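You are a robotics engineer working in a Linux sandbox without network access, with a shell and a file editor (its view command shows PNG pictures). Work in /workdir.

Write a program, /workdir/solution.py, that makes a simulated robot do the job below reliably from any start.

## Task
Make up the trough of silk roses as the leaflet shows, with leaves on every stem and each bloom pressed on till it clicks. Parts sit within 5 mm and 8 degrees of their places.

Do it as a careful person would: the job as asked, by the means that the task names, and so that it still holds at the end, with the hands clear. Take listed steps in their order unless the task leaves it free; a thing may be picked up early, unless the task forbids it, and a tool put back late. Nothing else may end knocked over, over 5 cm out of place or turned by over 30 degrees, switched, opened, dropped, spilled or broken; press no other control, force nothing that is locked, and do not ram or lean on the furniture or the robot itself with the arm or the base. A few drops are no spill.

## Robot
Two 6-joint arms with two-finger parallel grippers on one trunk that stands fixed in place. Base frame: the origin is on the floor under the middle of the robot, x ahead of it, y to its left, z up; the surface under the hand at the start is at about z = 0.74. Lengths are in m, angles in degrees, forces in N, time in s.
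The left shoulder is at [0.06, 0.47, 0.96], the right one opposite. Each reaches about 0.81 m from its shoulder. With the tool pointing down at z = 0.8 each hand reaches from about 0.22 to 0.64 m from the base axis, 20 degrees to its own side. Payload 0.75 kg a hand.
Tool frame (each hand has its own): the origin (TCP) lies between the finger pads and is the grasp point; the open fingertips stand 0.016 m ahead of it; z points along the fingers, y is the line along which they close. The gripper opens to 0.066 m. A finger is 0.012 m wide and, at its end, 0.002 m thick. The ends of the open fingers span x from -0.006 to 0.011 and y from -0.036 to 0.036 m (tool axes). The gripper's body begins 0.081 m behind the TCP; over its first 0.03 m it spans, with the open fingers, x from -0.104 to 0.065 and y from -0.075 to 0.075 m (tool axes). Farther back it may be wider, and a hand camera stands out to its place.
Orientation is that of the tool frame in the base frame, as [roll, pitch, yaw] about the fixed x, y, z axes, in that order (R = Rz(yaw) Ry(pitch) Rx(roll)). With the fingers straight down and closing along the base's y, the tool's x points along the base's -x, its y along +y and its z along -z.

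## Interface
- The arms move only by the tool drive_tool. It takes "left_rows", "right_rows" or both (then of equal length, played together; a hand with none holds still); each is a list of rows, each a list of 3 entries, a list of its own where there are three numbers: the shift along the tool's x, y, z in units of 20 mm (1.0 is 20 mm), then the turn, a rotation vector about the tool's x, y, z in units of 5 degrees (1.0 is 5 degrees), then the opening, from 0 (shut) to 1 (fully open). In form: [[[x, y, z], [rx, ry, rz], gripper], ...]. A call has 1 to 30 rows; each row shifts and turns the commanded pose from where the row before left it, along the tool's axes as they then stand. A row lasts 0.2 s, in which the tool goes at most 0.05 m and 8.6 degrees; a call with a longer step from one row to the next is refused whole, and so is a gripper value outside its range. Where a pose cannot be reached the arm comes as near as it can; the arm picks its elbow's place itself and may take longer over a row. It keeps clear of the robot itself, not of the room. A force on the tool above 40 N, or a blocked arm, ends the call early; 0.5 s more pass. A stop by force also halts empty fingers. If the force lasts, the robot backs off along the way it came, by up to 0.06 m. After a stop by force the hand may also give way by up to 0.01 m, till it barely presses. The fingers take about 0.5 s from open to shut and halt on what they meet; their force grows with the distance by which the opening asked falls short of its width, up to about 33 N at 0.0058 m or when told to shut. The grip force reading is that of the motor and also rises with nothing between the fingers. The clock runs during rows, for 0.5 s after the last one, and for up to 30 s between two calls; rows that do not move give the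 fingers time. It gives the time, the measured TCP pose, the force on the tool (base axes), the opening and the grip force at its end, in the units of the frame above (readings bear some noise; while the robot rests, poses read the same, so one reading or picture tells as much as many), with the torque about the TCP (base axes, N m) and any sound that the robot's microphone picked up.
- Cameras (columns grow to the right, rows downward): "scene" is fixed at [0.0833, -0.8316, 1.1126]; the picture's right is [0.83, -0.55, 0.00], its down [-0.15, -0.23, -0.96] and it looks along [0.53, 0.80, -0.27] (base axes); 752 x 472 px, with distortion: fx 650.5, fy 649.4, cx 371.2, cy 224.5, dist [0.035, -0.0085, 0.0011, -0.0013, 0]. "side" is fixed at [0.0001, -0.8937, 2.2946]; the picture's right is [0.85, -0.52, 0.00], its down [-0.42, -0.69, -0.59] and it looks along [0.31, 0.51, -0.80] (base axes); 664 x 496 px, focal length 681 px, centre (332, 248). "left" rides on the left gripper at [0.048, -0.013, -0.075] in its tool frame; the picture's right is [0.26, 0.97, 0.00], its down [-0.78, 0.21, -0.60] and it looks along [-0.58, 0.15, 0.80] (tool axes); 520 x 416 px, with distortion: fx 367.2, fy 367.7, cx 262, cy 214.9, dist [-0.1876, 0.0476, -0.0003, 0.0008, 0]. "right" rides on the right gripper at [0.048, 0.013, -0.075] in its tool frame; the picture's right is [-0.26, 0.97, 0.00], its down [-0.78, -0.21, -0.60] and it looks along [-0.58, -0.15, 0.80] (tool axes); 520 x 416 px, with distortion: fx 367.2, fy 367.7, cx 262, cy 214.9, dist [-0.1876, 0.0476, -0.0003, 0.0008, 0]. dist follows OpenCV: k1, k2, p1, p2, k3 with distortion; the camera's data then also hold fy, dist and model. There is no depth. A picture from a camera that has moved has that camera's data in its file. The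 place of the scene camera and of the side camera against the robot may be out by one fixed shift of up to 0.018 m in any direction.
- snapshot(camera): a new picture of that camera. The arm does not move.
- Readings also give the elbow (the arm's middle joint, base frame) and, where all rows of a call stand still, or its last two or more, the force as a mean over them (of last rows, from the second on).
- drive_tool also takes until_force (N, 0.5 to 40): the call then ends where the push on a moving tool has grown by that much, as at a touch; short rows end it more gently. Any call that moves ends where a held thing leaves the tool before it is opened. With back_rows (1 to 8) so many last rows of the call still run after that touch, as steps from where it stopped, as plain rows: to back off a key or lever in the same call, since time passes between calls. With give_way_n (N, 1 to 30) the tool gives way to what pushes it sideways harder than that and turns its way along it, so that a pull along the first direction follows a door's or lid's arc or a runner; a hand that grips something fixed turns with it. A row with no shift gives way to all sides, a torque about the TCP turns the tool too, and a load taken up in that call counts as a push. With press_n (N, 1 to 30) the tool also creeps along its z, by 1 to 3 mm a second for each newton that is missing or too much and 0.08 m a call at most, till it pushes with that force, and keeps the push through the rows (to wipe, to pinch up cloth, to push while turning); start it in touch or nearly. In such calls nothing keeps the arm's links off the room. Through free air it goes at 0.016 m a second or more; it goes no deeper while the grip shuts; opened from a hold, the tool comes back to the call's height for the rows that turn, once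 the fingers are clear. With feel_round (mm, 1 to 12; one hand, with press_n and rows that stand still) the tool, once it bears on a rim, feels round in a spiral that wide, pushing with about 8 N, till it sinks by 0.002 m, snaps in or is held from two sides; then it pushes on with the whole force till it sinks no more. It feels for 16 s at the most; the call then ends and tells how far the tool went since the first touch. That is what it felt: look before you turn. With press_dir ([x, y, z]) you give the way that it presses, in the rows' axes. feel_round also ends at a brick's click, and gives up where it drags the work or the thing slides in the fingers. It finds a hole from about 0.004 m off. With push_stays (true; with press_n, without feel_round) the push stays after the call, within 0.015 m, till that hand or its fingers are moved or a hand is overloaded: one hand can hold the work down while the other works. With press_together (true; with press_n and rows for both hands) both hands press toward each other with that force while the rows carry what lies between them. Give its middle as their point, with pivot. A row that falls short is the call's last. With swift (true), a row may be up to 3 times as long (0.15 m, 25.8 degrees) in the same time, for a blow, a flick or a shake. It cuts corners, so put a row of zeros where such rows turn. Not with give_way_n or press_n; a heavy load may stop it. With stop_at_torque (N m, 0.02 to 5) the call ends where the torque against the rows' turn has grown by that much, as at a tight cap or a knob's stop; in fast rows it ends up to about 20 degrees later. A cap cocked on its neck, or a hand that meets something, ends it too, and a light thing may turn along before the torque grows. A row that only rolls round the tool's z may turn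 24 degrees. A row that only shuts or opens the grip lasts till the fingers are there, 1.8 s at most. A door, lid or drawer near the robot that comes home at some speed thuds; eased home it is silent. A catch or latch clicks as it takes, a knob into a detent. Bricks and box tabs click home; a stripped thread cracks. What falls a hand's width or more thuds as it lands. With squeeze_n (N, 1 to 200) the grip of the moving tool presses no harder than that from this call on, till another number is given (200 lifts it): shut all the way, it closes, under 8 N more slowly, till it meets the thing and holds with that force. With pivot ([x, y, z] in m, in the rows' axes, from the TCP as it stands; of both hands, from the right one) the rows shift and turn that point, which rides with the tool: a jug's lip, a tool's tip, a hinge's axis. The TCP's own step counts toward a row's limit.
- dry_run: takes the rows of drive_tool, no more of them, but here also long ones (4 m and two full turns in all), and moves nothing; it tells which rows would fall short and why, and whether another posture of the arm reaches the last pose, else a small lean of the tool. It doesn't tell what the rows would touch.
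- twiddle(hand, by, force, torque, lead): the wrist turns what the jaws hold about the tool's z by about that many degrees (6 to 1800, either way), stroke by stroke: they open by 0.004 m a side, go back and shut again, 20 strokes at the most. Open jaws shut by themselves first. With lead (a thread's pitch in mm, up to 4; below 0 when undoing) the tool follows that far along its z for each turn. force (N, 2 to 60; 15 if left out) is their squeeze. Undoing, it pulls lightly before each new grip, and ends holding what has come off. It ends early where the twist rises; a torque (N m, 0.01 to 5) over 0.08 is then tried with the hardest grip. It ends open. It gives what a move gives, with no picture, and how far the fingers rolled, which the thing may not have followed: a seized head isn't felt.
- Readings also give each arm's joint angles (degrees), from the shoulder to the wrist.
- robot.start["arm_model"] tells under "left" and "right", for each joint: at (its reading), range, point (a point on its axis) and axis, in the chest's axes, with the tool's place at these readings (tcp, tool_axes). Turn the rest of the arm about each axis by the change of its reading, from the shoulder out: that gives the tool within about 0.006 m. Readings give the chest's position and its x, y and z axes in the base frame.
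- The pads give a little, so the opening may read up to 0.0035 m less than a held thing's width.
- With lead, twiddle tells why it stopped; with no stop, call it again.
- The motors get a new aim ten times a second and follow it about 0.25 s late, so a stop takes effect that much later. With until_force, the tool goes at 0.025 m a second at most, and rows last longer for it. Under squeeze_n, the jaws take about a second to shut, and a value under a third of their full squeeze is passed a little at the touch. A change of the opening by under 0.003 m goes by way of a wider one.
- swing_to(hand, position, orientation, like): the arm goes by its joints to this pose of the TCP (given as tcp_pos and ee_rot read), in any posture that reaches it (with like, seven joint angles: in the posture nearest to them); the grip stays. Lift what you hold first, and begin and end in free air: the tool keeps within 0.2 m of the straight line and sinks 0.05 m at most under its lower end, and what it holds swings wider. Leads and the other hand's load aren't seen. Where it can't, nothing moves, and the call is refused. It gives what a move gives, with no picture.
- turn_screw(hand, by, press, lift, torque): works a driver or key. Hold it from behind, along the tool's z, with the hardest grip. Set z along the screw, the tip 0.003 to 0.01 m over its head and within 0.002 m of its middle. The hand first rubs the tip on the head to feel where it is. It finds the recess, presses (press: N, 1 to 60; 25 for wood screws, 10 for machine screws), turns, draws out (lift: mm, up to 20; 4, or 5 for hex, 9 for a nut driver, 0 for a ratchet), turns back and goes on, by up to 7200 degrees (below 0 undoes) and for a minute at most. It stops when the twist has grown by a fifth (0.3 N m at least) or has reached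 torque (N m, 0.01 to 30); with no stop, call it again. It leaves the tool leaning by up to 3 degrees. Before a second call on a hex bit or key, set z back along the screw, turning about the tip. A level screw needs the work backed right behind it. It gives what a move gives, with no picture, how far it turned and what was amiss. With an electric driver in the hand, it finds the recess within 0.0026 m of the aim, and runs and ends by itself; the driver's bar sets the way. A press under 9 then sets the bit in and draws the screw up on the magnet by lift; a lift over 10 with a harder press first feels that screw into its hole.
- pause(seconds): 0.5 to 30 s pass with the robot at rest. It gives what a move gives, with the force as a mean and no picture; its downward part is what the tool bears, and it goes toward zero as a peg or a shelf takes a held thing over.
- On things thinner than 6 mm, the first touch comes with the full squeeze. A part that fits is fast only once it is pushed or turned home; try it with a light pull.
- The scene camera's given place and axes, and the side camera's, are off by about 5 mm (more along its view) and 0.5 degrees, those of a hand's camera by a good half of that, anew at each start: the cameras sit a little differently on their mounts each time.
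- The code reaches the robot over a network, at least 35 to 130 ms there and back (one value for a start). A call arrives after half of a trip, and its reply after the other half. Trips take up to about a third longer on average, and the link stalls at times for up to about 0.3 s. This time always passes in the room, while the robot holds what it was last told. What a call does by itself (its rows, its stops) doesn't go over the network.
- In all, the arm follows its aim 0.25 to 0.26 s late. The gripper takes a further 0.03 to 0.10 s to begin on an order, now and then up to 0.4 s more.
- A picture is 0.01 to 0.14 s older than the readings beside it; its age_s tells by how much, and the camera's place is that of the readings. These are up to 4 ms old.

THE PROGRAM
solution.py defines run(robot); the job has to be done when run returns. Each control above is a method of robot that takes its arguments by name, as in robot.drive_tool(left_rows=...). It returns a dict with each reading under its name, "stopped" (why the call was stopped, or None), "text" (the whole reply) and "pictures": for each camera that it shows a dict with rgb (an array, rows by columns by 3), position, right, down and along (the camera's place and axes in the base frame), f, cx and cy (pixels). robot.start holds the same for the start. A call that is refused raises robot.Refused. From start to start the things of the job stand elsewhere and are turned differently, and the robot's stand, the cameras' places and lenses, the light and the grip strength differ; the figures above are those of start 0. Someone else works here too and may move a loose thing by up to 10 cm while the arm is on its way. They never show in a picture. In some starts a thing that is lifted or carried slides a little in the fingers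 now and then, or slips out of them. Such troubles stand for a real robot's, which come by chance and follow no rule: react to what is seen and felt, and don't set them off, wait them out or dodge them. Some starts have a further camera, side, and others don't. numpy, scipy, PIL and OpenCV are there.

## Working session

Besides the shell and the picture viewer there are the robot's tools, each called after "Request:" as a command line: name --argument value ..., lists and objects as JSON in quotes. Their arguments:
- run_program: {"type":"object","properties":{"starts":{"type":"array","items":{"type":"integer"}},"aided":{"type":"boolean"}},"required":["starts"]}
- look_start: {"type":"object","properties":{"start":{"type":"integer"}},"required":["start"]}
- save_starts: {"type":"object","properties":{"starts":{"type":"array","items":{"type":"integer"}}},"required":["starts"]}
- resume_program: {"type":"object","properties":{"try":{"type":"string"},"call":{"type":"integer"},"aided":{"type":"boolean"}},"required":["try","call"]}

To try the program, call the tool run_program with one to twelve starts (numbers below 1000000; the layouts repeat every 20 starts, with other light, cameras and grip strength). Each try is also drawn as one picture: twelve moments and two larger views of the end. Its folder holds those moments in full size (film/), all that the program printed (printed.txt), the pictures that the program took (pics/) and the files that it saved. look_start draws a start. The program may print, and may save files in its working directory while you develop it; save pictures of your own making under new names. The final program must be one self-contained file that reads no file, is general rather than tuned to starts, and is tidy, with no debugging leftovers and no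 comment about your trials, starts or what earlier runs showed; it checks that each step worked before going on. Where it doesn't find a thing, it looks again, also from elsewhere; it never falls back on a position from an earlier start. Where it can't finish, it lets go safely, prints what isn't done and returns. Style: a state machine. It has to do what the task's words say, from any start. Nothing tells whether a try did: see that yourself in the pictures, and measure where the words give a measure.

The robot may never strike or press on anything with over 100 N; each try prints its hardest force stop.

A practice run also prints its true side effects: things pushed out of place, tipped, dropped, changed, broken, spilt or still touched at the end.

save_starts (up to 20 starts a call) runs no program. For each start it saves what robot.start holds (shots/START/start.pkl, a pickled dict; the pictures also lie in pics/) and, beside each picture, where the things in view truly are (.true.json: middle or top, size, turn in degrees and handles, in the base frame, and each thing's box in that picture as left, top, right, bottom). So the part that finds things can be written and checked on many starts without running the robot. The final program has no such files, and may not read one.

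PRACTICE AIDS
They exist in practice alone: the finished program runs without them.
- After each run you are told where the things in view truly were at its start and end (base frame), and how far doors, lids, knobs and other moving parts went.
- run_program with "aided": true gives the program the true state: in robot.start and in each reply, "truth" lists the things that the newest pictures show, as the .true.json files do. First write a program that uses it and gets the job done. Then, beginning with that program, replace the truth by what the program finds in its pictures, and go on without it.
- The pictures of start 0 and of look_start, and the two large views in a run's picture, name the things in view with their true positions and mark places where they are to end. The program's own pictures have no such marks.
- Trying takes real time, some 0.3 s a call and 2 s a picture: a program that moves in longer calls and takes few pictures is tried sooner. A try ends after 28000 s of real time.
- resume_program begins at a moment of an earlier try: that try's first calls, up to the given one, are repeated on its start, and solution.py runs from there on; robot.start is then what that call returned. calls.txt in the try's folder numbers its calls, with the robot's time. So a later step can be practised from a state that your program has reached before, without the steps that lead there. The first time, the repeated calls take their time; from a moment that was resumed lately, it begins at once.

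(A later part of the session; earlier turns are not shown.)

```bash
cd /workdir; wc -l src/* dev/devbase.py; cat src/a_geom.py src/b_arm.py
```

```text
   91 src/a_geom.py
  198 src/b_arm.py
  109 src/c_view.py
  162 src/d_cal.py
  348 src/e_find.py
  153 src/g_rig.py
  305 src/h_plan.py
  459 src/j_job.py
  100 dev/devbase.py
 1925 total
from collections import namedtuple
from functools import cached_property

import cv2
import numpy as np
from scipy.ndimage import map_coordinates, maximum_filter
from scipy.spatial.distance import cdist
from scipy.spatial.transform import Rotation

DEG = np.pi / 180
UP = np.array([0.0, 0.0, 1.0])
HANDS = ("left", "right")
OTHER = {"left": "right", "right": "left"}
SIDE = {"left": 1, "right": -1}

# Sizes of the kit's things, in m.
TROUGH_MOUTH, TROUGH_HEIGHT, TROUGH_FLOOR = (0.352, 0.042), 0.058, 0.02
HOLDER_HEIGHT, HOLE_PITCH, HOLE_DEPTH = 0.0553, 0.06, 0.04
STEM_LENGTH = {"short": 0.139, "medium": 0.169, "long": 0.199}
STEM_RADIUS, PIN_RADIUS, PIN_LENGTH, COLLAR_BELOW_TOP = 0.003, 0.0018, 0.01, 0.043
HUB_RADIUS, WHORL_HEIGHT, CALYX_RADIUS, BLOOM_HEIGHT = 0.006, 0.018, 0.0056, 0.041
RACK_FLOOR, PEG_HEIGHT = 0.004, 0.012


# ---------------------------------------------------------------- geometry

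def unit(v):
    v = np.asarray(v, float)
    return v / np.linalg.norm(v, axis=-1, keepdims=True)


def cross(a, b):
    return a[..., [1, 2, 0]] * b[..., [2, 0, 1]] - a[..., [2, 0, 1]] * b[..., [1, 2, 0]]


def rot(vector):
    return cv2.Rodrigues(np.asarray(vector, float))[0]


def rotvec(R):
    return Rotation.from_matrix(R).as_rotvec()


def orthonormal(M):
    u, _, vt = np.linalg.svd(M)
    return u @ vt


def heading(degrees):
    return np.array([np.cos(degrees * DEG), np.sin(degrees * DEG), 0.0])


def bearing(v):
    return np.arctan2(v[1], v[0]) / DEG


def tool_axes(azimuth, dip, roll=0.0):
    """Fingers pointing along an azimuth, dipped below the level; the camera is on the lower side."""
    z = heading(azimuth) * np.cos(dip * DEG) - UP * np.sin(dip * DEG)
    y = heading(azimuth + 90)
    return np.column_stack([cross(y, z), y, z]) @ rot(UP * roll * DEG)


def frame(axis, forward):
    """Axes with z along an axis and x as near to a forward direction as it can be."""
    side = unit(cross(axis, forward))
    return np.column_stack([cross(side, axis), side, axis])


def angle_between(a, b):
    return np.arccos(np.clip(unit(a) @ unit(b), -1, 1)) / DEG


def placed(balls, p, R):
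    """Balls (x, y, z, radius) given in a frame of their own, in the outer frame."""
    return np.c_[p + balls[:, :3] @ R.T, balls[:, 3]]


def chain_of_balls(start, end, radius, step):
    count = int(np.linalg.norm(end - start) / step) + 2
    return np.c_[np.linspace(start, end, count), np.full(count, radius)]


def gap(balls, others):
    return (cdist(balls[:, :3], others[:, :3]) - balls[:, 3:] - others[:, 3]).min()


def grid(x, y, z):
    return np.stack(np.broadcast_arrays(x[:, None], y[None, :], z), -1)


# ---------------------------------------------------------------- arms

JOINTS = [0, 1, 3, 4, 5, 6]
# Errors of an arm, found anew by the survey: joint zeros, camera shift and turn on its mount,
# shift and tilt of the arm's foot.
ZERO, CAM_SHIFT, CAM_TURN, FOOT_SHIFT, FOOT_TILT = slice(0, 6), slice(6, 9), slice(9, 12), slice(12, 15), slice(15, 17)
ERROR_SPREAD = np.r_[np.array([1, 0.6, 0.6, 2.5, 1.5, 2]) * DEG, [0.003] * 3, [0.35 * DEG] * 3,
                     [0.005] * 3, [0.1 * DEG] * 2]
LINK_MASS = np.array([0, 0.8, 0.7, 0.4, 0.3, 0.6])
# How far a joint's command must lead it: constant, per N m of weight, friction, friction per N m.
LEAD = DEG * np.array([[0, 0, 0.13, 0], [0, -0.125, 0.55, 0.075], [0, -0.11, 0.2, 0.04],
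                       [0, -1.2, 0.13, 0], [0, -0.1, 0.25, 0], [0, 0, 0.24, 0]])
LEAD_SPREAD = DEG * np.array([[0.03, 0, 0.05, 0], [0.1, 0.02, 0.15, 0.02], [0.1, 0.02, 0.1, 0.02],
                              [0.1, 0.3, 0.05, 0], [0.1, 0.2, 0.1, 0], [0.05, 0, 0.05, 0]])
LEAD_NOISE = DEG * np.array([0.06, 0.08, 0.15, 0.5, 0.22, 0.5])
JOINT_SLACK = DEG * np.array([0.015, 0.03, 0.04, 0.3, 0.08, 0.3])
OPEN = 0.066


def hand_balls(side):
    """Balls (x, y, z, radius) that fill a shut hand, and which way each moves as the fingers open."""
    finger = [[x, 0.012, -0.06, 0.015] for x in (-0.01, 0.01)]
    for z in (0.0125, 0.006, -0.002, -0.011, -0.021, -0.033, -0.046):
        back = 0.0153 - z
        radius = min(0.002 + 0.2 * back, 0.013)
        finger += [[x, radius, z, radius] for x in np.linspace(-0.001 - 0.38 * back + radius, 0.008 + 0.35 * back - radius, 3)]
    body = [[x, y, -0.085, 0.016] for x in (-0.011, 0.011) for y in np.linspace(-0.062, 0.062, 7)]
    body += [[0.054, -0.013 * side, -0.08, 0.014], [0.035, -0.013 * side, -0.083, 0.01], [-0.052, 0, -0.122, 0.018],
             [-0.085, 0.008, -0.118, 0.026], [-0.085, -0.008, -0.118, 0.026],
             [0, 0, -0.122, 0.036], [0, 0, -0.162, 0.044]]
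    balls = np.vstack([finger, np.array(finger) * [1, -1, 1, 1], body])
    return balls, np.outer(np.repeat([0.5, -0.5, 0], [len(finger), len(finger), len(body)]), [0, 1, 0, 0])


class Arm:
    """One arm: its kinematics, its calibration and the friction of its joints."""

    def __init__(self, start, hand):
        model, chest = start["arm_model"][hand], np.array(start["chest position"])
        self.hand = hand
        self.at = np.array(model["at"])[JOINTS] * DEG
        self.limits = np.array(model["range"])[JOINTS] * DEG
        self.points = np.array(model["point"])[JOINTS] + chest
        self.axes = unit(np.array(model["axis"])[JOINTS])
        self.tcp = np.array(model["tcp"]) + chest
        self.tool = orthonormal(np.array(model["tool_axes"]).T)
        self.shoulder = self.points[1]
        self.error = np.zeros(len(ERROR_SPREAD))
        self.lead_terms = LEAD.copy()
        self.lead_cov = np.array([np.diag(s ** 2) for s in LEAD_SPREAD])
        self.grip = 1.0
        self.hull, self.spread = hand_balls(SIDE[hand])
        self.read(start)
        self.aim(self.q)
        p, R = self.chain(self.q)[:2]
        camera = start["pictures"][hand]
        self.mount = (R.T @ (camera["position"] - p),
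                      R.T @ orthonormal(np.column_stack([camera[k] for k in ("right", "down", "along")])))

    def chain(self, q):
        """Tool place and axes by the maker's model, with each joint's point and axis."""
        R, t, points, axes = np.eye(3), np.zeros(3), [], []
        for point, axis, angle in zip(self.points, self.axes, q - self.at):
            points.append(R @ point + t)
            axes.append(R @ axis)
            turn = rot(axis * angle)
            t, R = t + R @ (point - turn @ point), R @ turn
        return R @ self.tcp + t, R @ self.tool, np.array(points), np.array(axes)

    def weight(self, q):
        """Torque of the arm's own weight about each joint."""
        p, R, points, axes = self.chain(q)
        centres = np.vstack([points[1], (points[1:5] + points[2:6]) / 2, p - 0.11 * R[:, 2]])
        moments = np.triu(np.tile(LINK_MASS, (6, 1)))
        levers = moments @ centres - moments.sum(1)[:, None] * points
        return (cross(levers, -9.8 * UP) * axes).sum(1)

    def true_chain(self, q):
        e = self.error
        p, R, points, axes = self.chain(q + e[ZERO])
        tilt = rot(np.r_[e[FOOT_TILT], 0])
        origin = self.shoulder + e[FOOT_SHIFT] - tilt @ self.shoulder
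        return tilt @ p + origin, tilt @ R, points @ tilt.T + origin, axes @ tilt.T

    def pose(self, q=None):
        """Where the tool truly is."""
        return self.true_chain(self.q if q is None else q)[:2]

    def true_mount(self):
        return self.mount[0] + self.error[CAM_SHIFT], rot(self.error[CAM_TURN]) @ self.mount[1]

    def camera(self, q):
        p, R = self.pose(q)
        place, axes = self.true_mount()
        return p + R @ place, R @ axes

    def solve(self, p, R, q=None, true=True):
        """Joint readings that put the tool at a pose, and how far short they fall."""
        q = np.array(self.q if q is None else q)
        for _ in range(60):
            now, axes_now, points, axes = self.true_chain(q) if true else self.chain(q)
            miss = np.r_[p - now, 0.2 * rotvec(R @ axes_now.T)]
            if np.linalg.norm(miss) < 2e-5:
                break
            J = np.vstack([cross(axes, now - points).T, 0.2 * axes.T])
            step = np.linalg.solve(J.T @ J + 1e-5 * np.eye(6), J.T @ miss)
            q = np.clip(q + step * min(1, 0.3 / np.abs(step).max()), *self.limits.T)
        return q, np.linalg.norm(miss)

    def postures(self, p, R):
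        """The postures that reach a pose, with the wrist bent down and up."""
        upper, fore, hand = self.points[2] - self.shoulder, self.points[4] - self.points[2], self.tcp - self.points[4]
        a, b = np.linalg.norm([upper, fore], axis=1)
        reach = p - np.linalg.norm(hand) * R[:, 2] - self.shoulder - self.error[FOOT_SHIFT]
        span = np.linalg.norm(reach)
        if not 0.24 < span < a + b - 0.012:
            return []
        rise = np.arcsin(reach[2] / span) + np.arccos((a * a + span * span - b * b) / (2 * a * span))
        bend = np.arccos((span * span - a * a - b * b) / (2 * a * b))
        q = np.zeros(6)
        q[:3] = self.at[:3] + [np.arctan2(cross(fore, reach)[2], fore[:2] @ reach[:2]) * self.axes[0, 2],
                               np.arctan2(upper[2], upper @ heading(bearing(fore))) - rise,
                               bend - angle_between(upper, fore) * DEG]
        _, straight, _, axes = self.chain(q)
        M = straight.T @ R
        found = []
        for way in (1, -1):
            wrist = np.array([np.arctan2(way * M[1, 2], way * M[0, 2]), way * np.arccos(np.clip(M[2, 2], -1, 1)),
                              np.arctan2(way * M[2, 1], -way * M[2, 0])])
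            q[3:] = wrist * np.sign((axes[3:] * straight.T[[2, 1, 2]]).sum(1))
            found.append(q - self.error[ZERO])
        return [q for q in found if (np.abs(q - self.limits.mean(1)) < np.diff(self.limits)[:, 0] / 2 - 10 * DEG).all()]

    def balls(self, q, width, load=()):
        """Balls that fill the hand, the forearm and a load given in the tool's frame."""
        p, R, points, _ = self.true_chain(q)
        hand = np.vstack([self.hull + width * self.spread, np.reshape(load, (-1, 4))])
        return np.vstack([placed(hand, p, R), chain_of_balls(points[4], points[2], 0.038, 0.04)])

    def azimuth(self, point):
        return bearing(point - self.shoulder)

    def read(self, reply):
        """Joint angles from all readings together, which is finer than the angles' own readings."""
        h = self.hand
        told = np.array(reply[h + "_joint angles"])[JOINTS] * DEG
        R = Rotation.from_euler("xyz", reply[h + "_ee_rot"], degrees=True).as_matrix()
        p, axes_now, points, axes = self.chain(told)
        J = np.vstack([cross(axes, p - points).T / 1e-4, axes.T / 6e-4, np.eye(6) / 1e-3])
        miss = np.r_[(reply[h + "_tcp_pos"] - p) / 1e-4, rotvec(R @ axes_now.T) / 6e-4, np.zeros(6)]
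        self.q = told + np.linalg.lstsq(J, miss, rcond=None)[0]
        self.width = reply[h + "_gripper_width"]
        self.force = np.array(reply[h + "_wrist_force"])

    def aim(self, command):
        self.command = command
        self.commanded = self.chain(command)[:2]

    def lead_basis(self, q, sense):
        weight = self.weight(q)
        return np.c_[np.ones(6), weight, sense, sense * np.abs(weight)]

    def lead(self, q, sense):
        return (self.lead_basis(q, sense) * self.lead_terms).sum(1)

    def learn(self, before, command, sense):
        """Update the friction terms of the joints that a free move has just driven."""
        basis, moved = self.lead_basis(self.q, sense), self.q - before
        for j in np.flatnonzero(sense):
            P = self.lead_cov[j]
            P[0, 0] += (0.015 * DEG) ** 2 + (min(np.abs(moved).max(), 0.5) * 0.1 * DEG) ** 2
            surprise = command[j] - self.q[j] - basis[j] @ self.lead_terms[j]
            if abs(surprise) < 0.6 * DEG + 2 * LEAD_NOISE[j] and (
                    moved[j] * sense[j] > 0.05 * DEG or surprise * sense[j] > 0):
                gain = P @ basis[j] / (basis[j] @ P @ basis[j] + LEAD_NOISE[j] ** 2)
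                self.lead_terms[j] += gain * surprise
                P -= np.outer(gain, basis[j] @ P)

    def commands(self, postures):
        """Joint commands that lead each joint by its friction along a list of postures."""
        held, sense, out = self.q, np.zeros(6), []
        for q in postures:
            moves = np.abs(q - held) > JOINT_SLACK
            sense = np.where(moves, np.sign(q - held), sense)
            held = np.where(moves | ((q - held) * sense > 0), q, held)
            out.append(held + self.lead(held, sense))
        return out, sense

    def rows(self, commands):
        out = []
        for command in commands:
            p0, R0 = self.commanded
            self.aim(command)
            p, R = self.commanded
            out.append([(R0.T @ (p - p0) / 0.02).tolist(), (rotvec(R0.T @ R) / DEG / 5).tolist(), self.grip])
        return out
```

```bash
cd /workdir; cat src/g_rig.py src/h_plan.py
```

```text
# ---------------------------------------------------------------- motion

FAST, SLOW = 0.04, 0.008    # m a row
STRETCHED = 7 * DEG


def eased(length):
    """Shares of a way that is `length` full rows long, starting and ending gently."""
    n = int(np.ceil(length))
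    ramp = 2 if length > 3 else 1 if length > 0.5 else 0
    k = np.arange(max(n, 1) + ramp)
    speed = np.minimum(np.minimum(k + 1, k[::-1] + 1), ramp + 1)
    return np.cumsum(speed) / speed.sum()


def corners(way):
    """The postures of a way by the joints, with a short leg of its own wherever the wrist passes its stretched pose."""
    found = [way[0]]
    for a, b in zip(way, way[1:]):
        if a[4] * b[4] < 0:
            middle = a + (b - a) * a[4] / (a[4] - b[4])
            found += [np.r_[middle[:4], np.sign(q[4]) * STRETCHED, middle[5]] for q in (a, b)]
        found.append(b)
    return found


class Trouble(Exception):
    """A step did not go as planned."""


class Rig:
    """Both arms and their cameras."""

    def __init__(self, robot):
        self.robot = robot
        self.arms = {hand: Arm(robot.start, hand) for hand in HANDS}
        self.sounds = []

    def take(self, reply):
        for arm in self.arms.values():
            arm.read(reply)
        return self.listen(reply)

    def listen(self, reply):
        self.sounds += [line for line in reply["text"].split("\n") if line.startswith("heard")]
        return reply

    def heard(self, *words):
        return any(word in sound for sound in self.sounds for word in words)

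    def look(self, hand):
        return View(self.arms[hand], self.listen(self.robot.snapshot(camera=hand))["pictures"][hand])

    def anchor(self, hand, q=None):
        """Rows are steps from the commanded pose; a swing, on the spot if need be, makes that pose known."""
        arm = self.arms[hand]
        q = arm.q if q is None else q
        command = q + arm.lead(q, np.zeros(6))
        p, R = arm.chain(command)[:2]
        angles = Rotation.from_matrix(R).as_euler("xyz", degrees=True)
        self.take(self.robot.swing_to(hand=hand, position=p.tolist(), orientation=angles.tolist(),
                                      like=np.insert(q / DEG, 2, 0).tolist()))
        arm.aim(command)

    def sweep(self, hand, goal, q=None):
        """Postures on the way by the joints to another posture."""
        arm = self.arms[hand]
        q = arm.q if q is None else q
        poses = [arm.chain(q + share * (goal - q))[:2] for share in np.linspace(0, 1, 7)]
        rows = sum(max(np.linalg.norm(b[0] - a[0]) / FAST, np.linalg.norm(rotvec(a[1].T @ b[1])) / (7 * DEG))
                   for a, b in zip(poses, poses[1:]))
        return [q + share * (goal - q) for share in eased(rows)]

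    def send(self, commands, **options):
        """Drive through joint commands, splitting steps that are too long for a row."""
        count = max(map(len, commands.values()))
        rows = {hand: [] for hand in commands}
        for k in range(count):
            steps = {h: (self.arms[h].command, c[min(k, len(c) - 1)]) for h, c in commands.items()}
            parts = 1
            for hand, (_, goal) in steps.items():
                (p0, R0), (p, R) = self.arms[hand].commanded, self.arms[hand].chain(goal)[:2]
                need = max(np.linalg.norm(p - p0) / 0.048, np.linalg.norm(rotvec(R0.T @ R)) / (8.2 * DEG))
                parts = max(parts, int(np.ceil(need)))
            for hand, (first, goal) in steps.items():
                rows[hand] += self.arms[hand].rows(np.linspace(first, goal, parts + 1)[1:])
        for k in range(0, len(rows[hand]), 30):
            reply = self.take(self.robot.drive_tool(**{h + "_rows": r[k:k + 30] for h, r in rows.items()}, **options))
            if reply["stopped"] or "out of reach" in reply["text"]:
                for hand in commands:
                    self.arms[hand].aim(self.arms[hand].q)
                raise Trouble(reply["stopped"] or "out of reach")
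        return reply

    def play(self, paths, free=True, **options):
        """Follow lists of postures, then leave each command in the middle of its joint's friction."""
        commands, senses, before = {}, {}, {}
        for hand, postures in paths.items():
            arm = self.arms[hand]
            led, senses[hand] = arm.commands(postures)
            commands[hand] = led + [led[-1], led[-1], postures[-1] + arm.lead(postures[-1], np.zeros(6))]
            before[hand] = arm.q
        reply = self.send(commands, **options)
        if free:
            for hand in paths:
                self.arms[hand].learn(before[hand], commands[hand][-2], senses[hand])
        return reply

    def move(self, speed=FAST, free=True, **ways):
        """Go straight from pose to pose; two hands keep in step."""
        paths = {hand: [self.arms[hand].q] for hand in ways}
        for goals in zip(*ways.values()):
            starts = [self.arms[hand].pose(paths[hand][-1]) for hand in ways]
            legs = [(p - p0, rotvec(R0.T @ R)) for (p0, R0), (p, R) in zip(starts, goals)]
            for share in eased((np.linalg.norm(legs, axis=2) / [speed, 7 * DEG]).max()):
                for hand, (p0, R0), (shift, turn) in zip(ways, starts, legs):
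                    q, short = self.arms[hand].solve(p0 + share * shift, R0 @ rot(share * turn), paths[hand][-1])
                    if short > 0.002:
                        raise Trouble(f"the {hand} arm can't reach {np.round(p0 + shift, 3)}")
                    paths[hand].append(q)
        return self.play({hand: path[1:] for hand, path in paths.items()}, free)

    def follow(self, hand, way):
        """Go by the joints through the corners of a way. Rows can't pass the stretched wrist; a swing can."""
        path = []
        for a, b in zip(way, way[1:]):
            if a[4] * b[4] > 0:
                path += self.sweep(hand, b, a)
            else:
                if path:
                    self.play({hand: path})
                path = []
                self.anchor(hand, b)
        self.play({hand: path})
        if np.abs(self.arms[hand].q - way[-1]).max() > 20 * DEG:
            self.anchor(hand, way[-1])

    def settle(self, tolerance=0.0006, **poses):
        """Go to poses near by, and correct until the tools are really there."""
        for _ in range(4):
            self.move(SLOW, **{hand: [pose] for hand, pose in poses.items()})
            misses = [(self.arms[hand].pose()[0] - p) * [1, 1, 0.5] for hand, (p, _) in poses.items()]
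            if np.linalg.norm(misses, axis=1).max() < tolerance:
                break
            tolerance *= 1.25

    def open(self, squeeze=None, **widths):
        for hand, width in widths.items():
            self.arms[hand].grip = float(np.clip(width / OPEN, 0, 1))
        options = {} if squeeze is None else {"squeeze_n": squeeze}
        return self.send({hand: [self.arms[hand].command] * 2 for hand in widths}, **options)


# ---------------------------------------------------------------- planning

# Where along a part the fingers take it (below 0: from its top), with which point of the pads, the tool's
# dips against the part in order of liking, the opening to come with, the widths that mean a hold, the squeeze,
# and how far off the middle between the fingers the part may then lie.
Grip = namedtuple("Grip", "height point dips opening widths squeeze play")
SHAFT = Grip(0.076, (0.002, 0, 0.004), (22, 30, 14, 38), 0.026, (0.0012, 0.008), 200, 0.0004)
NECK = SHAFT._replace(height=-0.025)
HUB = Grip(0.016, (0.004, 0, 0.009), (42, 36, 50, 60), 0.03, (0.007, 0.016), 18, 0.0004)
PETALS = Grip(0.036, (0, 0, 0), (50, 42, 58, 35, 66), OPEN, (0.038, 0.057), 20, 0.002)
CALYX = Grip(0.0025, (0.004, 0, 0.009), (-12, -20), 0.026, (0.007, 0.015), 25, 0.0004)
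GENTLE = CALYX._replace(opening=0.032, squeeze=2)
# For each kind: the grip that fits it in place, and the two grips of a handover.
GRIPS = {"stem": (SHAFT, NECK, SHAFT), "whorl": (HUB, None, None), "bloom": (PETALS, PETALS, CALYX)}
# How far a part sinks from where it meets its seat until it is home.
TRAVEL = {"stem": HOLE_DEPTH, "whorl": COLLAR_BELOW_TOP, "bloom": PIN_LENGTH}
HOVER, BACK_OFF, HOLDER_OPENING = 0.035, 0.055, 0.056
REST = np.array([15, -20, 110, 0, 65, 0]) * DEG

Choice = namedtuple("Choice", "cost what posture")
NO_CHOICE = Choice(np.inf, None, None)


def hold_of(part, grip, dip):
    """A part's base and axis in the frame of a tool that grips it."""
    axis = -np.array([np.cos(dip * DEG), 0, np.sin(dip * DEG)])
    return np.array(grip.point) - grip.height % part.length * axis, axis


def tool_for(hold, base, axis, spin):
    """The tool's pose that has a held part at a place, with the fingers turned by `spin` about the part."""
    R = upright_frame(axis) @ rot(UP * spin * DEG) @ frame(hold[1], UP).T
    return base - R @ hold[0], R


def row_frame(holes):
    return holes.mean(0), frame(UP, holes[0] - holes[5])


def on_row(hold, holes):
    """The pose of a tool that is given in the frame of a row of holes."""
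    middle, R = row_frame(holes)
    return middle + R @ hold[0], R @ hold[1]


def raised(pose, height):
    return pose[0] + height * UP, pose[1]


def backed(pose, distance=BACK_OFF):
    return pose[0] - distance * pose[1][:, 2], pose[1]


def lookout(part, pose):
    """The pose from which a hand sees a part just before it takes it."""
    return raised(backed(pose), 0.022 if part.kind == "whorl" else 0)


class Scene:
    """What is known to be on the table."""

    def __init__(self, board):
        self.board = board
        self.trough = self.holes = None
        self.parts, self.stands = [], np.zeros((0, 4))

    def fitted(self, kind, slot):
        return next((part for part in self.parts if (part.kind, part.slot) == (kind, slot)), None)

    def mouth(self, kind, slot):
        """Where a part's base meets its seat."""
        if kind == "stem":
            return self.holes[slot]
        stem = self.fitted("stem", slot)
        return stem.base + stem.length * stem.axis

    def thread(self, slot):
        """Put the whorl and the bloom of a slot where they sit on its stem."""
        stem = self.fitted("stem", slot)
        for kind in ("whorl", "bloom"):
            if (part := self.fitted(kind, slot)) is not None:
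                part.put(stem.base + (stem.length - TRAVEL[kind]) * stem.axis, stem.axis)

    def lean(self, slot):
        """Where the middle of a bloom is from its place, seen from above."""
        base, axis = self.fitted("bloom", slot).line()
        return (base + BLOOM_HEIGHT / 2 * axis - self.trough[slot]) * [1, 1, 0]

    def plumb(self, slot):
        """The line along which a stem is let go: between its foot and its place, as the holder has play in the trough."""
        stem = self.fitted("stem", slot)
        return self.holes[slot] if stem is None else (stem.base + HOLE_DEPTH / 2 * stem.axis + self.trough[slot]) / 2

    def note_stands(self):
        """The racks under the stems and the pegs under the blooms."""
        stems = [part.base for part in self.parts if (part.kind, part.slot) == ("stem", None)]
        racks = [[*(a + b) / 2 + 0.012 * UP, 0.028] for a in stems for b in stems if np.linalg.norm(a - b) < 0.085]
        pegs = [[*part.base - 0.002 * UP, 0.012] for part in self.parts if (part.kind, part.slot) == ("bloom", None)]
        self.stands = np.unique(np.vstack([self.stands, *racks, *pegs]).round(3), axis=0)

    def balls(self, skip=()):
        skipped = {id(thing) for thing in skip}
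        found = [self.stands] + [part.balls() for part in self.parts if part.arm is None and id(part) not in skipped]
        for holes, half, top, radius in ((self.trough, (0.188, 0.034), -0.017, 0.014), (self.holes, (0.175, 0.02), 0, 0.012)):
            if holes is not None and id(holes) not in skipped:
                x, y = (np.linspace(radius - h, h - radius, int(h / 0.009) + 1) for h in half)
                cells = np.vstack([grid(x, y, top - z).reshape(-1, 3) for z in (0.8 * radius, 0.036)])
                found.append(placed(np.c_[cells, np.full(len(cells), radius)], *row_frame(holes)))
        return np.vstack(found)


class Planner:
    """Chooses postures and ways that keep the arms clear of everything."""

    def __init__(self, rig, scene):
        self.rig, self.scene = rig, scene

    def load(self, arm):
        return [ball for part in self.scene.parts if part.arm is arm for ball in part.balls()]

    def other_arm(self, hand):
        arm = self.rig.arms[OTHER[hand]]
        return arm.balls(arm.q, arm.width, self.load(arm))

    def gaps(self, balls, obstacles):
        nearest = (cdist(balls[:, :3], obstacles[:, :3]) - obstacles[:, 3]).min(1)
        return np.minimum(nearest, balls[:, 2] - self.scene.board) - balls[:, 3]

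    def room(self, hand):
        """How near a hand and its load are to anything else."""
        arm = self.rig.arms[hand]
        return self.gaps(arm.balls(arm.q, arm.width, self.load(arm)), np.vstack([self.scene.balls(), self.other_arm(hand)])).min()

    def rate(self, arm, poses, width, obstacles):
        """What it costs to work through some poses, and the posture for the first of them."""
        postures, best = [arm.postures(*pose) for pose in poses], (np.inf, None)
        for first in postures[0] if all(postures) else []:
            way = np.array([min(some, key=lambda q: np.abs(q - first).max()) for some in postures])
            elbow, twist, wrist = np.abs(way + arm.error[ZERO])[:, 2:5].T / DEG
            cost = ((max(0, 26 - wrist.min()) / 10) ** 2 + (twist.max() / 130) ** 4 + (max(0, 50 - elbow.min()) / 14) ** 2
                    + np.abs(first - arm.q).max() / 6)
            if cost < best[0] and wrist.min() > 8 and np.ptp(way, axis=0).max() < 60 * DEG:
                gaps = np.min([self.gaps(arm.balls(q, width), obstacles) for q in way], 0)
                if gaps.min() > 0:
                    best = min(best, (cost + 3 * np.exp(-gaps / 0.004).sum(), first), key=lambda b: b[0])
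        return best

    def best(self, hand, options, width, obstacles):
        """The best of some (cost, what, poses)."""
        best = NO_CHOICE
        for cost, what, poses in sorted(options, key=lambda option: option[0]):
            if cost >= best.cost:
                break
            extra, posture = self.rate(self.rig.arms[hand], poses, width, obstacles)
            if cost + extra < best.cost:
                best = Choice(cost + extra, what, posture)
        return best

    def spins(self, hand, place):
        ahead = self.rig.arms[hand].azimuth(place)
        return [((turn / 70) ** 2, ahead + turn) for turn in range(-70, 71, 10)]

    def holder_grip(self, hand):
        """Where a hand takes its end of the holder, in the holder's frame."""
        scene, options = self.scene, []
        for offset in (0.15, 0.135, 0.12, 0.1):
            for dip in (60, 66, 72, 80):
                hold = np.array([SIDE[hand] * offset, 0, 0.002]), tool_axes(90 + 90 * SIDE[hand], dip)
                start, end = on_row(hold, scene.holes), on_row(hold, scene.trough)
                options.append((8 * (0.15 - offset) + (dip - 60) / 30, hold, [raised(start, 0.07), start, raised(end, 0.055), end]))
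        return self.best(hand, options, HOLDER_OPENING, scene.balls([scene.holes, scene.trough]))

    def pick(self, hand, part, grip, dip):
        """How to turn the hand to take a part from where it is."""
        spins = self.spins(hand, part.base) if part.axis[2] > 0.9 else [(abs(s) / 20, s) for s in range(-45, 46, 15)]
        grasps = [(cost, spin, tool_for(hold_of(part, grip, dip), part.base, part.axis, spin)) for cost, spin in spins]
        options = [(cost, spin, [lookout(part, pose), backed(pose, 0.025), pose, raised(pose, 0.05)])
                   for cost, spin, pose in grasps]
        return self.best(hand, options, grip.opening, self.scene.balls([part]))

    def fit(self, hand, kind, slot, grip, hold):
        """How to turn the hand to put a held part on its seat."""
        mouth, options = self.scene.mouth(kind, slot), []
        for cost, spin in self.spins(hand, mouth):
            pose = tool_for(hold, mouth, UP, spin)
            home = raised(pose, -TRAVEL[kind])
            options.append((cost, spin, [raised(pose, HOVER), pose, home, backed(home, 0.025), backed(home)]))
        return self.best(hand, options, grip.opening, self.scene.balls([self.scene.fitted("stem", slot)]))

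    def fetch(self, parts, slot):
        """Which part to take for a seat, with which hand, grip, dip and spin, and whether to hand it over."""
        kind, best = parts[0].kind, NO_CHOICE
        direct, giving, taking = GRIPS[kind]
        ways = [(k / 4 + self.fit(hand, kind, slot, direct, hold_of(parts[0], direct, dip)).cost, hand, direct, dip, False)
                for hand in HANDS for k, dip in enumerate(direct.dips)]
        for hand in HANDS if giving else ():
            onward = 4 + self.fit(OTHER[hand], kind, slot, taking, hold_of(parts[0], taking, taking.dips[0])).cost
            ways += [(onward + k / 4, hand, giving, dip, True) for k, dip in enumerate(giving.dips)]
        for cost, hand, grip, dip, passing in sorted(ways, key=lambda way: way[0]):
            for part in parts if cost < best.cost else ():
                pick = self.pick(hand, part, grip, dip)
                if cost + pick.cost < best.cost:
                    best = Choice(cost + pick.cost, (part, hand, grip, dip, pick.what, passing), pick.posture)
        return best

    def meeting(self, part, slot):
        """Where the holding hand offers a part, and the dip and spin with which the other takes it."""
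        giver, grip, best = part.arm, GRIPS[part.kind][2], NO_CHOICE
        taker, obstacles = OTHER[giver.hand], self.scene.balls()
        dips = [(k / 4 + self.fit(taker, part.kind, slot, grip, hold_of(part, grip, dip)).cost, dip)
                for k, dip in enumerate(grip.dips)]
        height = self.scene.board + (0.11 if part.kind == "stem" else 0.2)
        for place in ([0.42, 0, height], [0.38, 0, height], [0.42, 0, height + 0.05]):
            for spin in SIDE[taker] * np.array([70, 85]):
                cost, posture = self.rate(giver, [tool_for((part.base, part.axis), place, UP, spin)], OPEN, obstacles)
                if cost < best.cost:
                    grasps = [(dip_cost, (dip, -spin), tool_for(hold_of(part, grip, dip), place, UP, -spin))
                              for dip_cost, dip in dips]
                    take = self.best(taker, [(c, what, [backed(pose), pose]) for c, what, pose in grasps], grip.opening,
                                     np.vstack([obstacles, giver.balls(posture, giver.width)]))
                    if cost + take.cost < best.cost:
                        best = Choice(cost + take.cost, (*take.what, take.posture), posture)
        return best

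    def parking(self, part):
        """Where and how the held part can be put down on the board."""
        hand, obstacles, options = part.arm.hand, self.scene.balls(), []
        for place in grid(np.array([0.46, 0.4]), SIDE[hand] * np.arange(0.4, -0.1, -0.06), self.scene.board).reshape(-1, 3):
            for axis in (heading(90), heading(-90), UP):
                base = place + (0.001 if axis is UP else 0.026 if part.kind == "bloom" else 0.012) * UP
                if gap(placed(part.shape, base, upright_frame(axis)), obstacles) > 0.01:
                    pose = tool_for((part.base, part.axis), base, axis, part.arm.azimuth(place) if axis is UP else 0)
                    options.append((3 * ((axis is UP) != (part.kind == "whorl")), pose, [raised(pose, 0.05), pose, backed(pose)]))
        return self.best(hand, options, part.grip.opening, obstacles)

    def outlook(self, hand, target, elevation, bearings=(), slot=None, keep_off=()):
        """A posture whose camera has a free view of a target (in a slot), best at right angles to some bearings."""
        arm, options = self.rig.arms[hand], []
        other = np.vstack([self.other_arm(hand), np.reshape(keep_off, (-1, 4))])
        greens = np.reshape([ball for part in self.scene.parts if part.arm is None and (slot is None or part.slot != slot)
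                             for ball in part.balls()] + [[9, 9, 9, 0]], (-1, 4))
        screens = np.vstack([greens, other[np.linalg.norm(other[:, :3] - target, axis=1) > 0.04]])
        for azimuth in arm.azimuth(target) + np.arange(-64, 65, 8):
            for distance, tilt in ((0.18, 28), (0.22, 28), (0.2, 40), (0.26, 28)):
                R = tool_axes(azimuth, elevation + tilt)
                p = target - distance * tool_axes(azimuth, elevation)[:, 2] - R @ (arm.mount[0] * [1, 0, 1])
                sight = unit(target - p - R @ arm.mount[0])
                before = gap(chain_of_balls(target - 0.02 * sight, target - 0.12 * sight, 0, 0.008), screens)
                behind = gap(chain_of_balls(target, target + 0.16 * sight, 0, 0.008), greens)
                cost = (8 * (distance - 0.18) + 8 * np.exp(-max(before, 0) / 0.007) + 3 * np.exp(-max(behind, 0) / 0.01)
                        + sum(4 * np.cos((azimuth - taken) * DEG) ** 4 for taken in bearings))
                options.append((cost, None, [(p, R)]))
        return self.best(hand, options, OPEN, np.vstack([self.scene.balls(), other + [0, 0, 0, 0.008]]))

    def route(self, hand, goal):
        """Postures to pass on a safe way to a goal, or None."""
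        arm = self.rig.arms[hand]
        width, load = max(arm.width, arm.grip * OPEN), self.load(arm)
        obstacles = np.vstack([self.scene.balls(), self.other_arm(hand)])
        ends = [(arm.pose(q)[0], self.gaps(arm.balls(q, width, load), obstacles).min()) for q in (arm.q, goal)]
        legs = {}

        def slack(a, b):
            """Room to spare along a leg; near the ends of the way less room is asked."""
            key = (a.tobytes(), b.tobytes())
            if key not in legs:
                legs[key] = np.inf
                for q in np.linspace(a, b, int(np.abs(b - a) @ [0.7, 0.7, 0.5, 0.15, 0.3, 0.1] / 0.02) + 2):
                    asked = min(0.022, *(room + 0.15 * np.linalg.norm(arm.pose(q)[0] - p) for p, room in ends)) - 0.003
                    legs[key] = min(legs[key], self.gaps(arm.balls(q, width, load), obstacles).min() - asked)
                    if legs[key] < 0:
                        break
            return legs[key]

        def asides(q):
            p, R = arm.pose(q)
            back = -heading(bearing(R[:, 2]))
            shifts = ((0.06, 0), (0.04, 0.07), (0.13, 0.03), (0, 0.08), (0.12, 0.12), (0.2, 0.06))
            reached = (arm.postures(p + up * UP + out * back, R) for up, out in shifts)
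            nearest = (min(some, key=lambda r: np.abs(r - q).max()) for some in reached if some)
            return [[]] + [[r] for r in nearest if abs(r[4]) > STRETCHED]

        def length(way):
            return sum(np.abs(b - a) @ [1, 1, 0.7, 0.15, 0.3, 0.1] + 0.2 for a, b in zip(way, way[1:]))

        ways = [corners([arm.q, *first, *middle, *last, goal])
                for first in asides(arm.q) for last in asides(goal) for middle in ([], [REST])]
        for way in sorted(ways, key=length):
            if min(room for _, room in ends[1:]) > -0.002 and all(slack(a, b) >= 0 for a, b in zip(way, way[1:])):
                return way
        return None

    def travel(self, hand, goal):
        """Go to a posture; the other arm, if it is empty, makes room where it has to."""
        if goal is None:
            raise Trouble(f"no posture of the {hand} arm fits")
        way, empty = self.route(hand, goal), not self.load(self.rig.arms[OTHER[hand]])
        if way is None and empty and (aside := self.route(OTHER[hand], REST)) is not None:
            self.rig.follow(OTHER[hand], aside)
            way = self.route(hand, goal)
        if way is None:
            raise Trouble(f"no free way for the {hand} arm")
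        self.rig.follow(hand, way)
```

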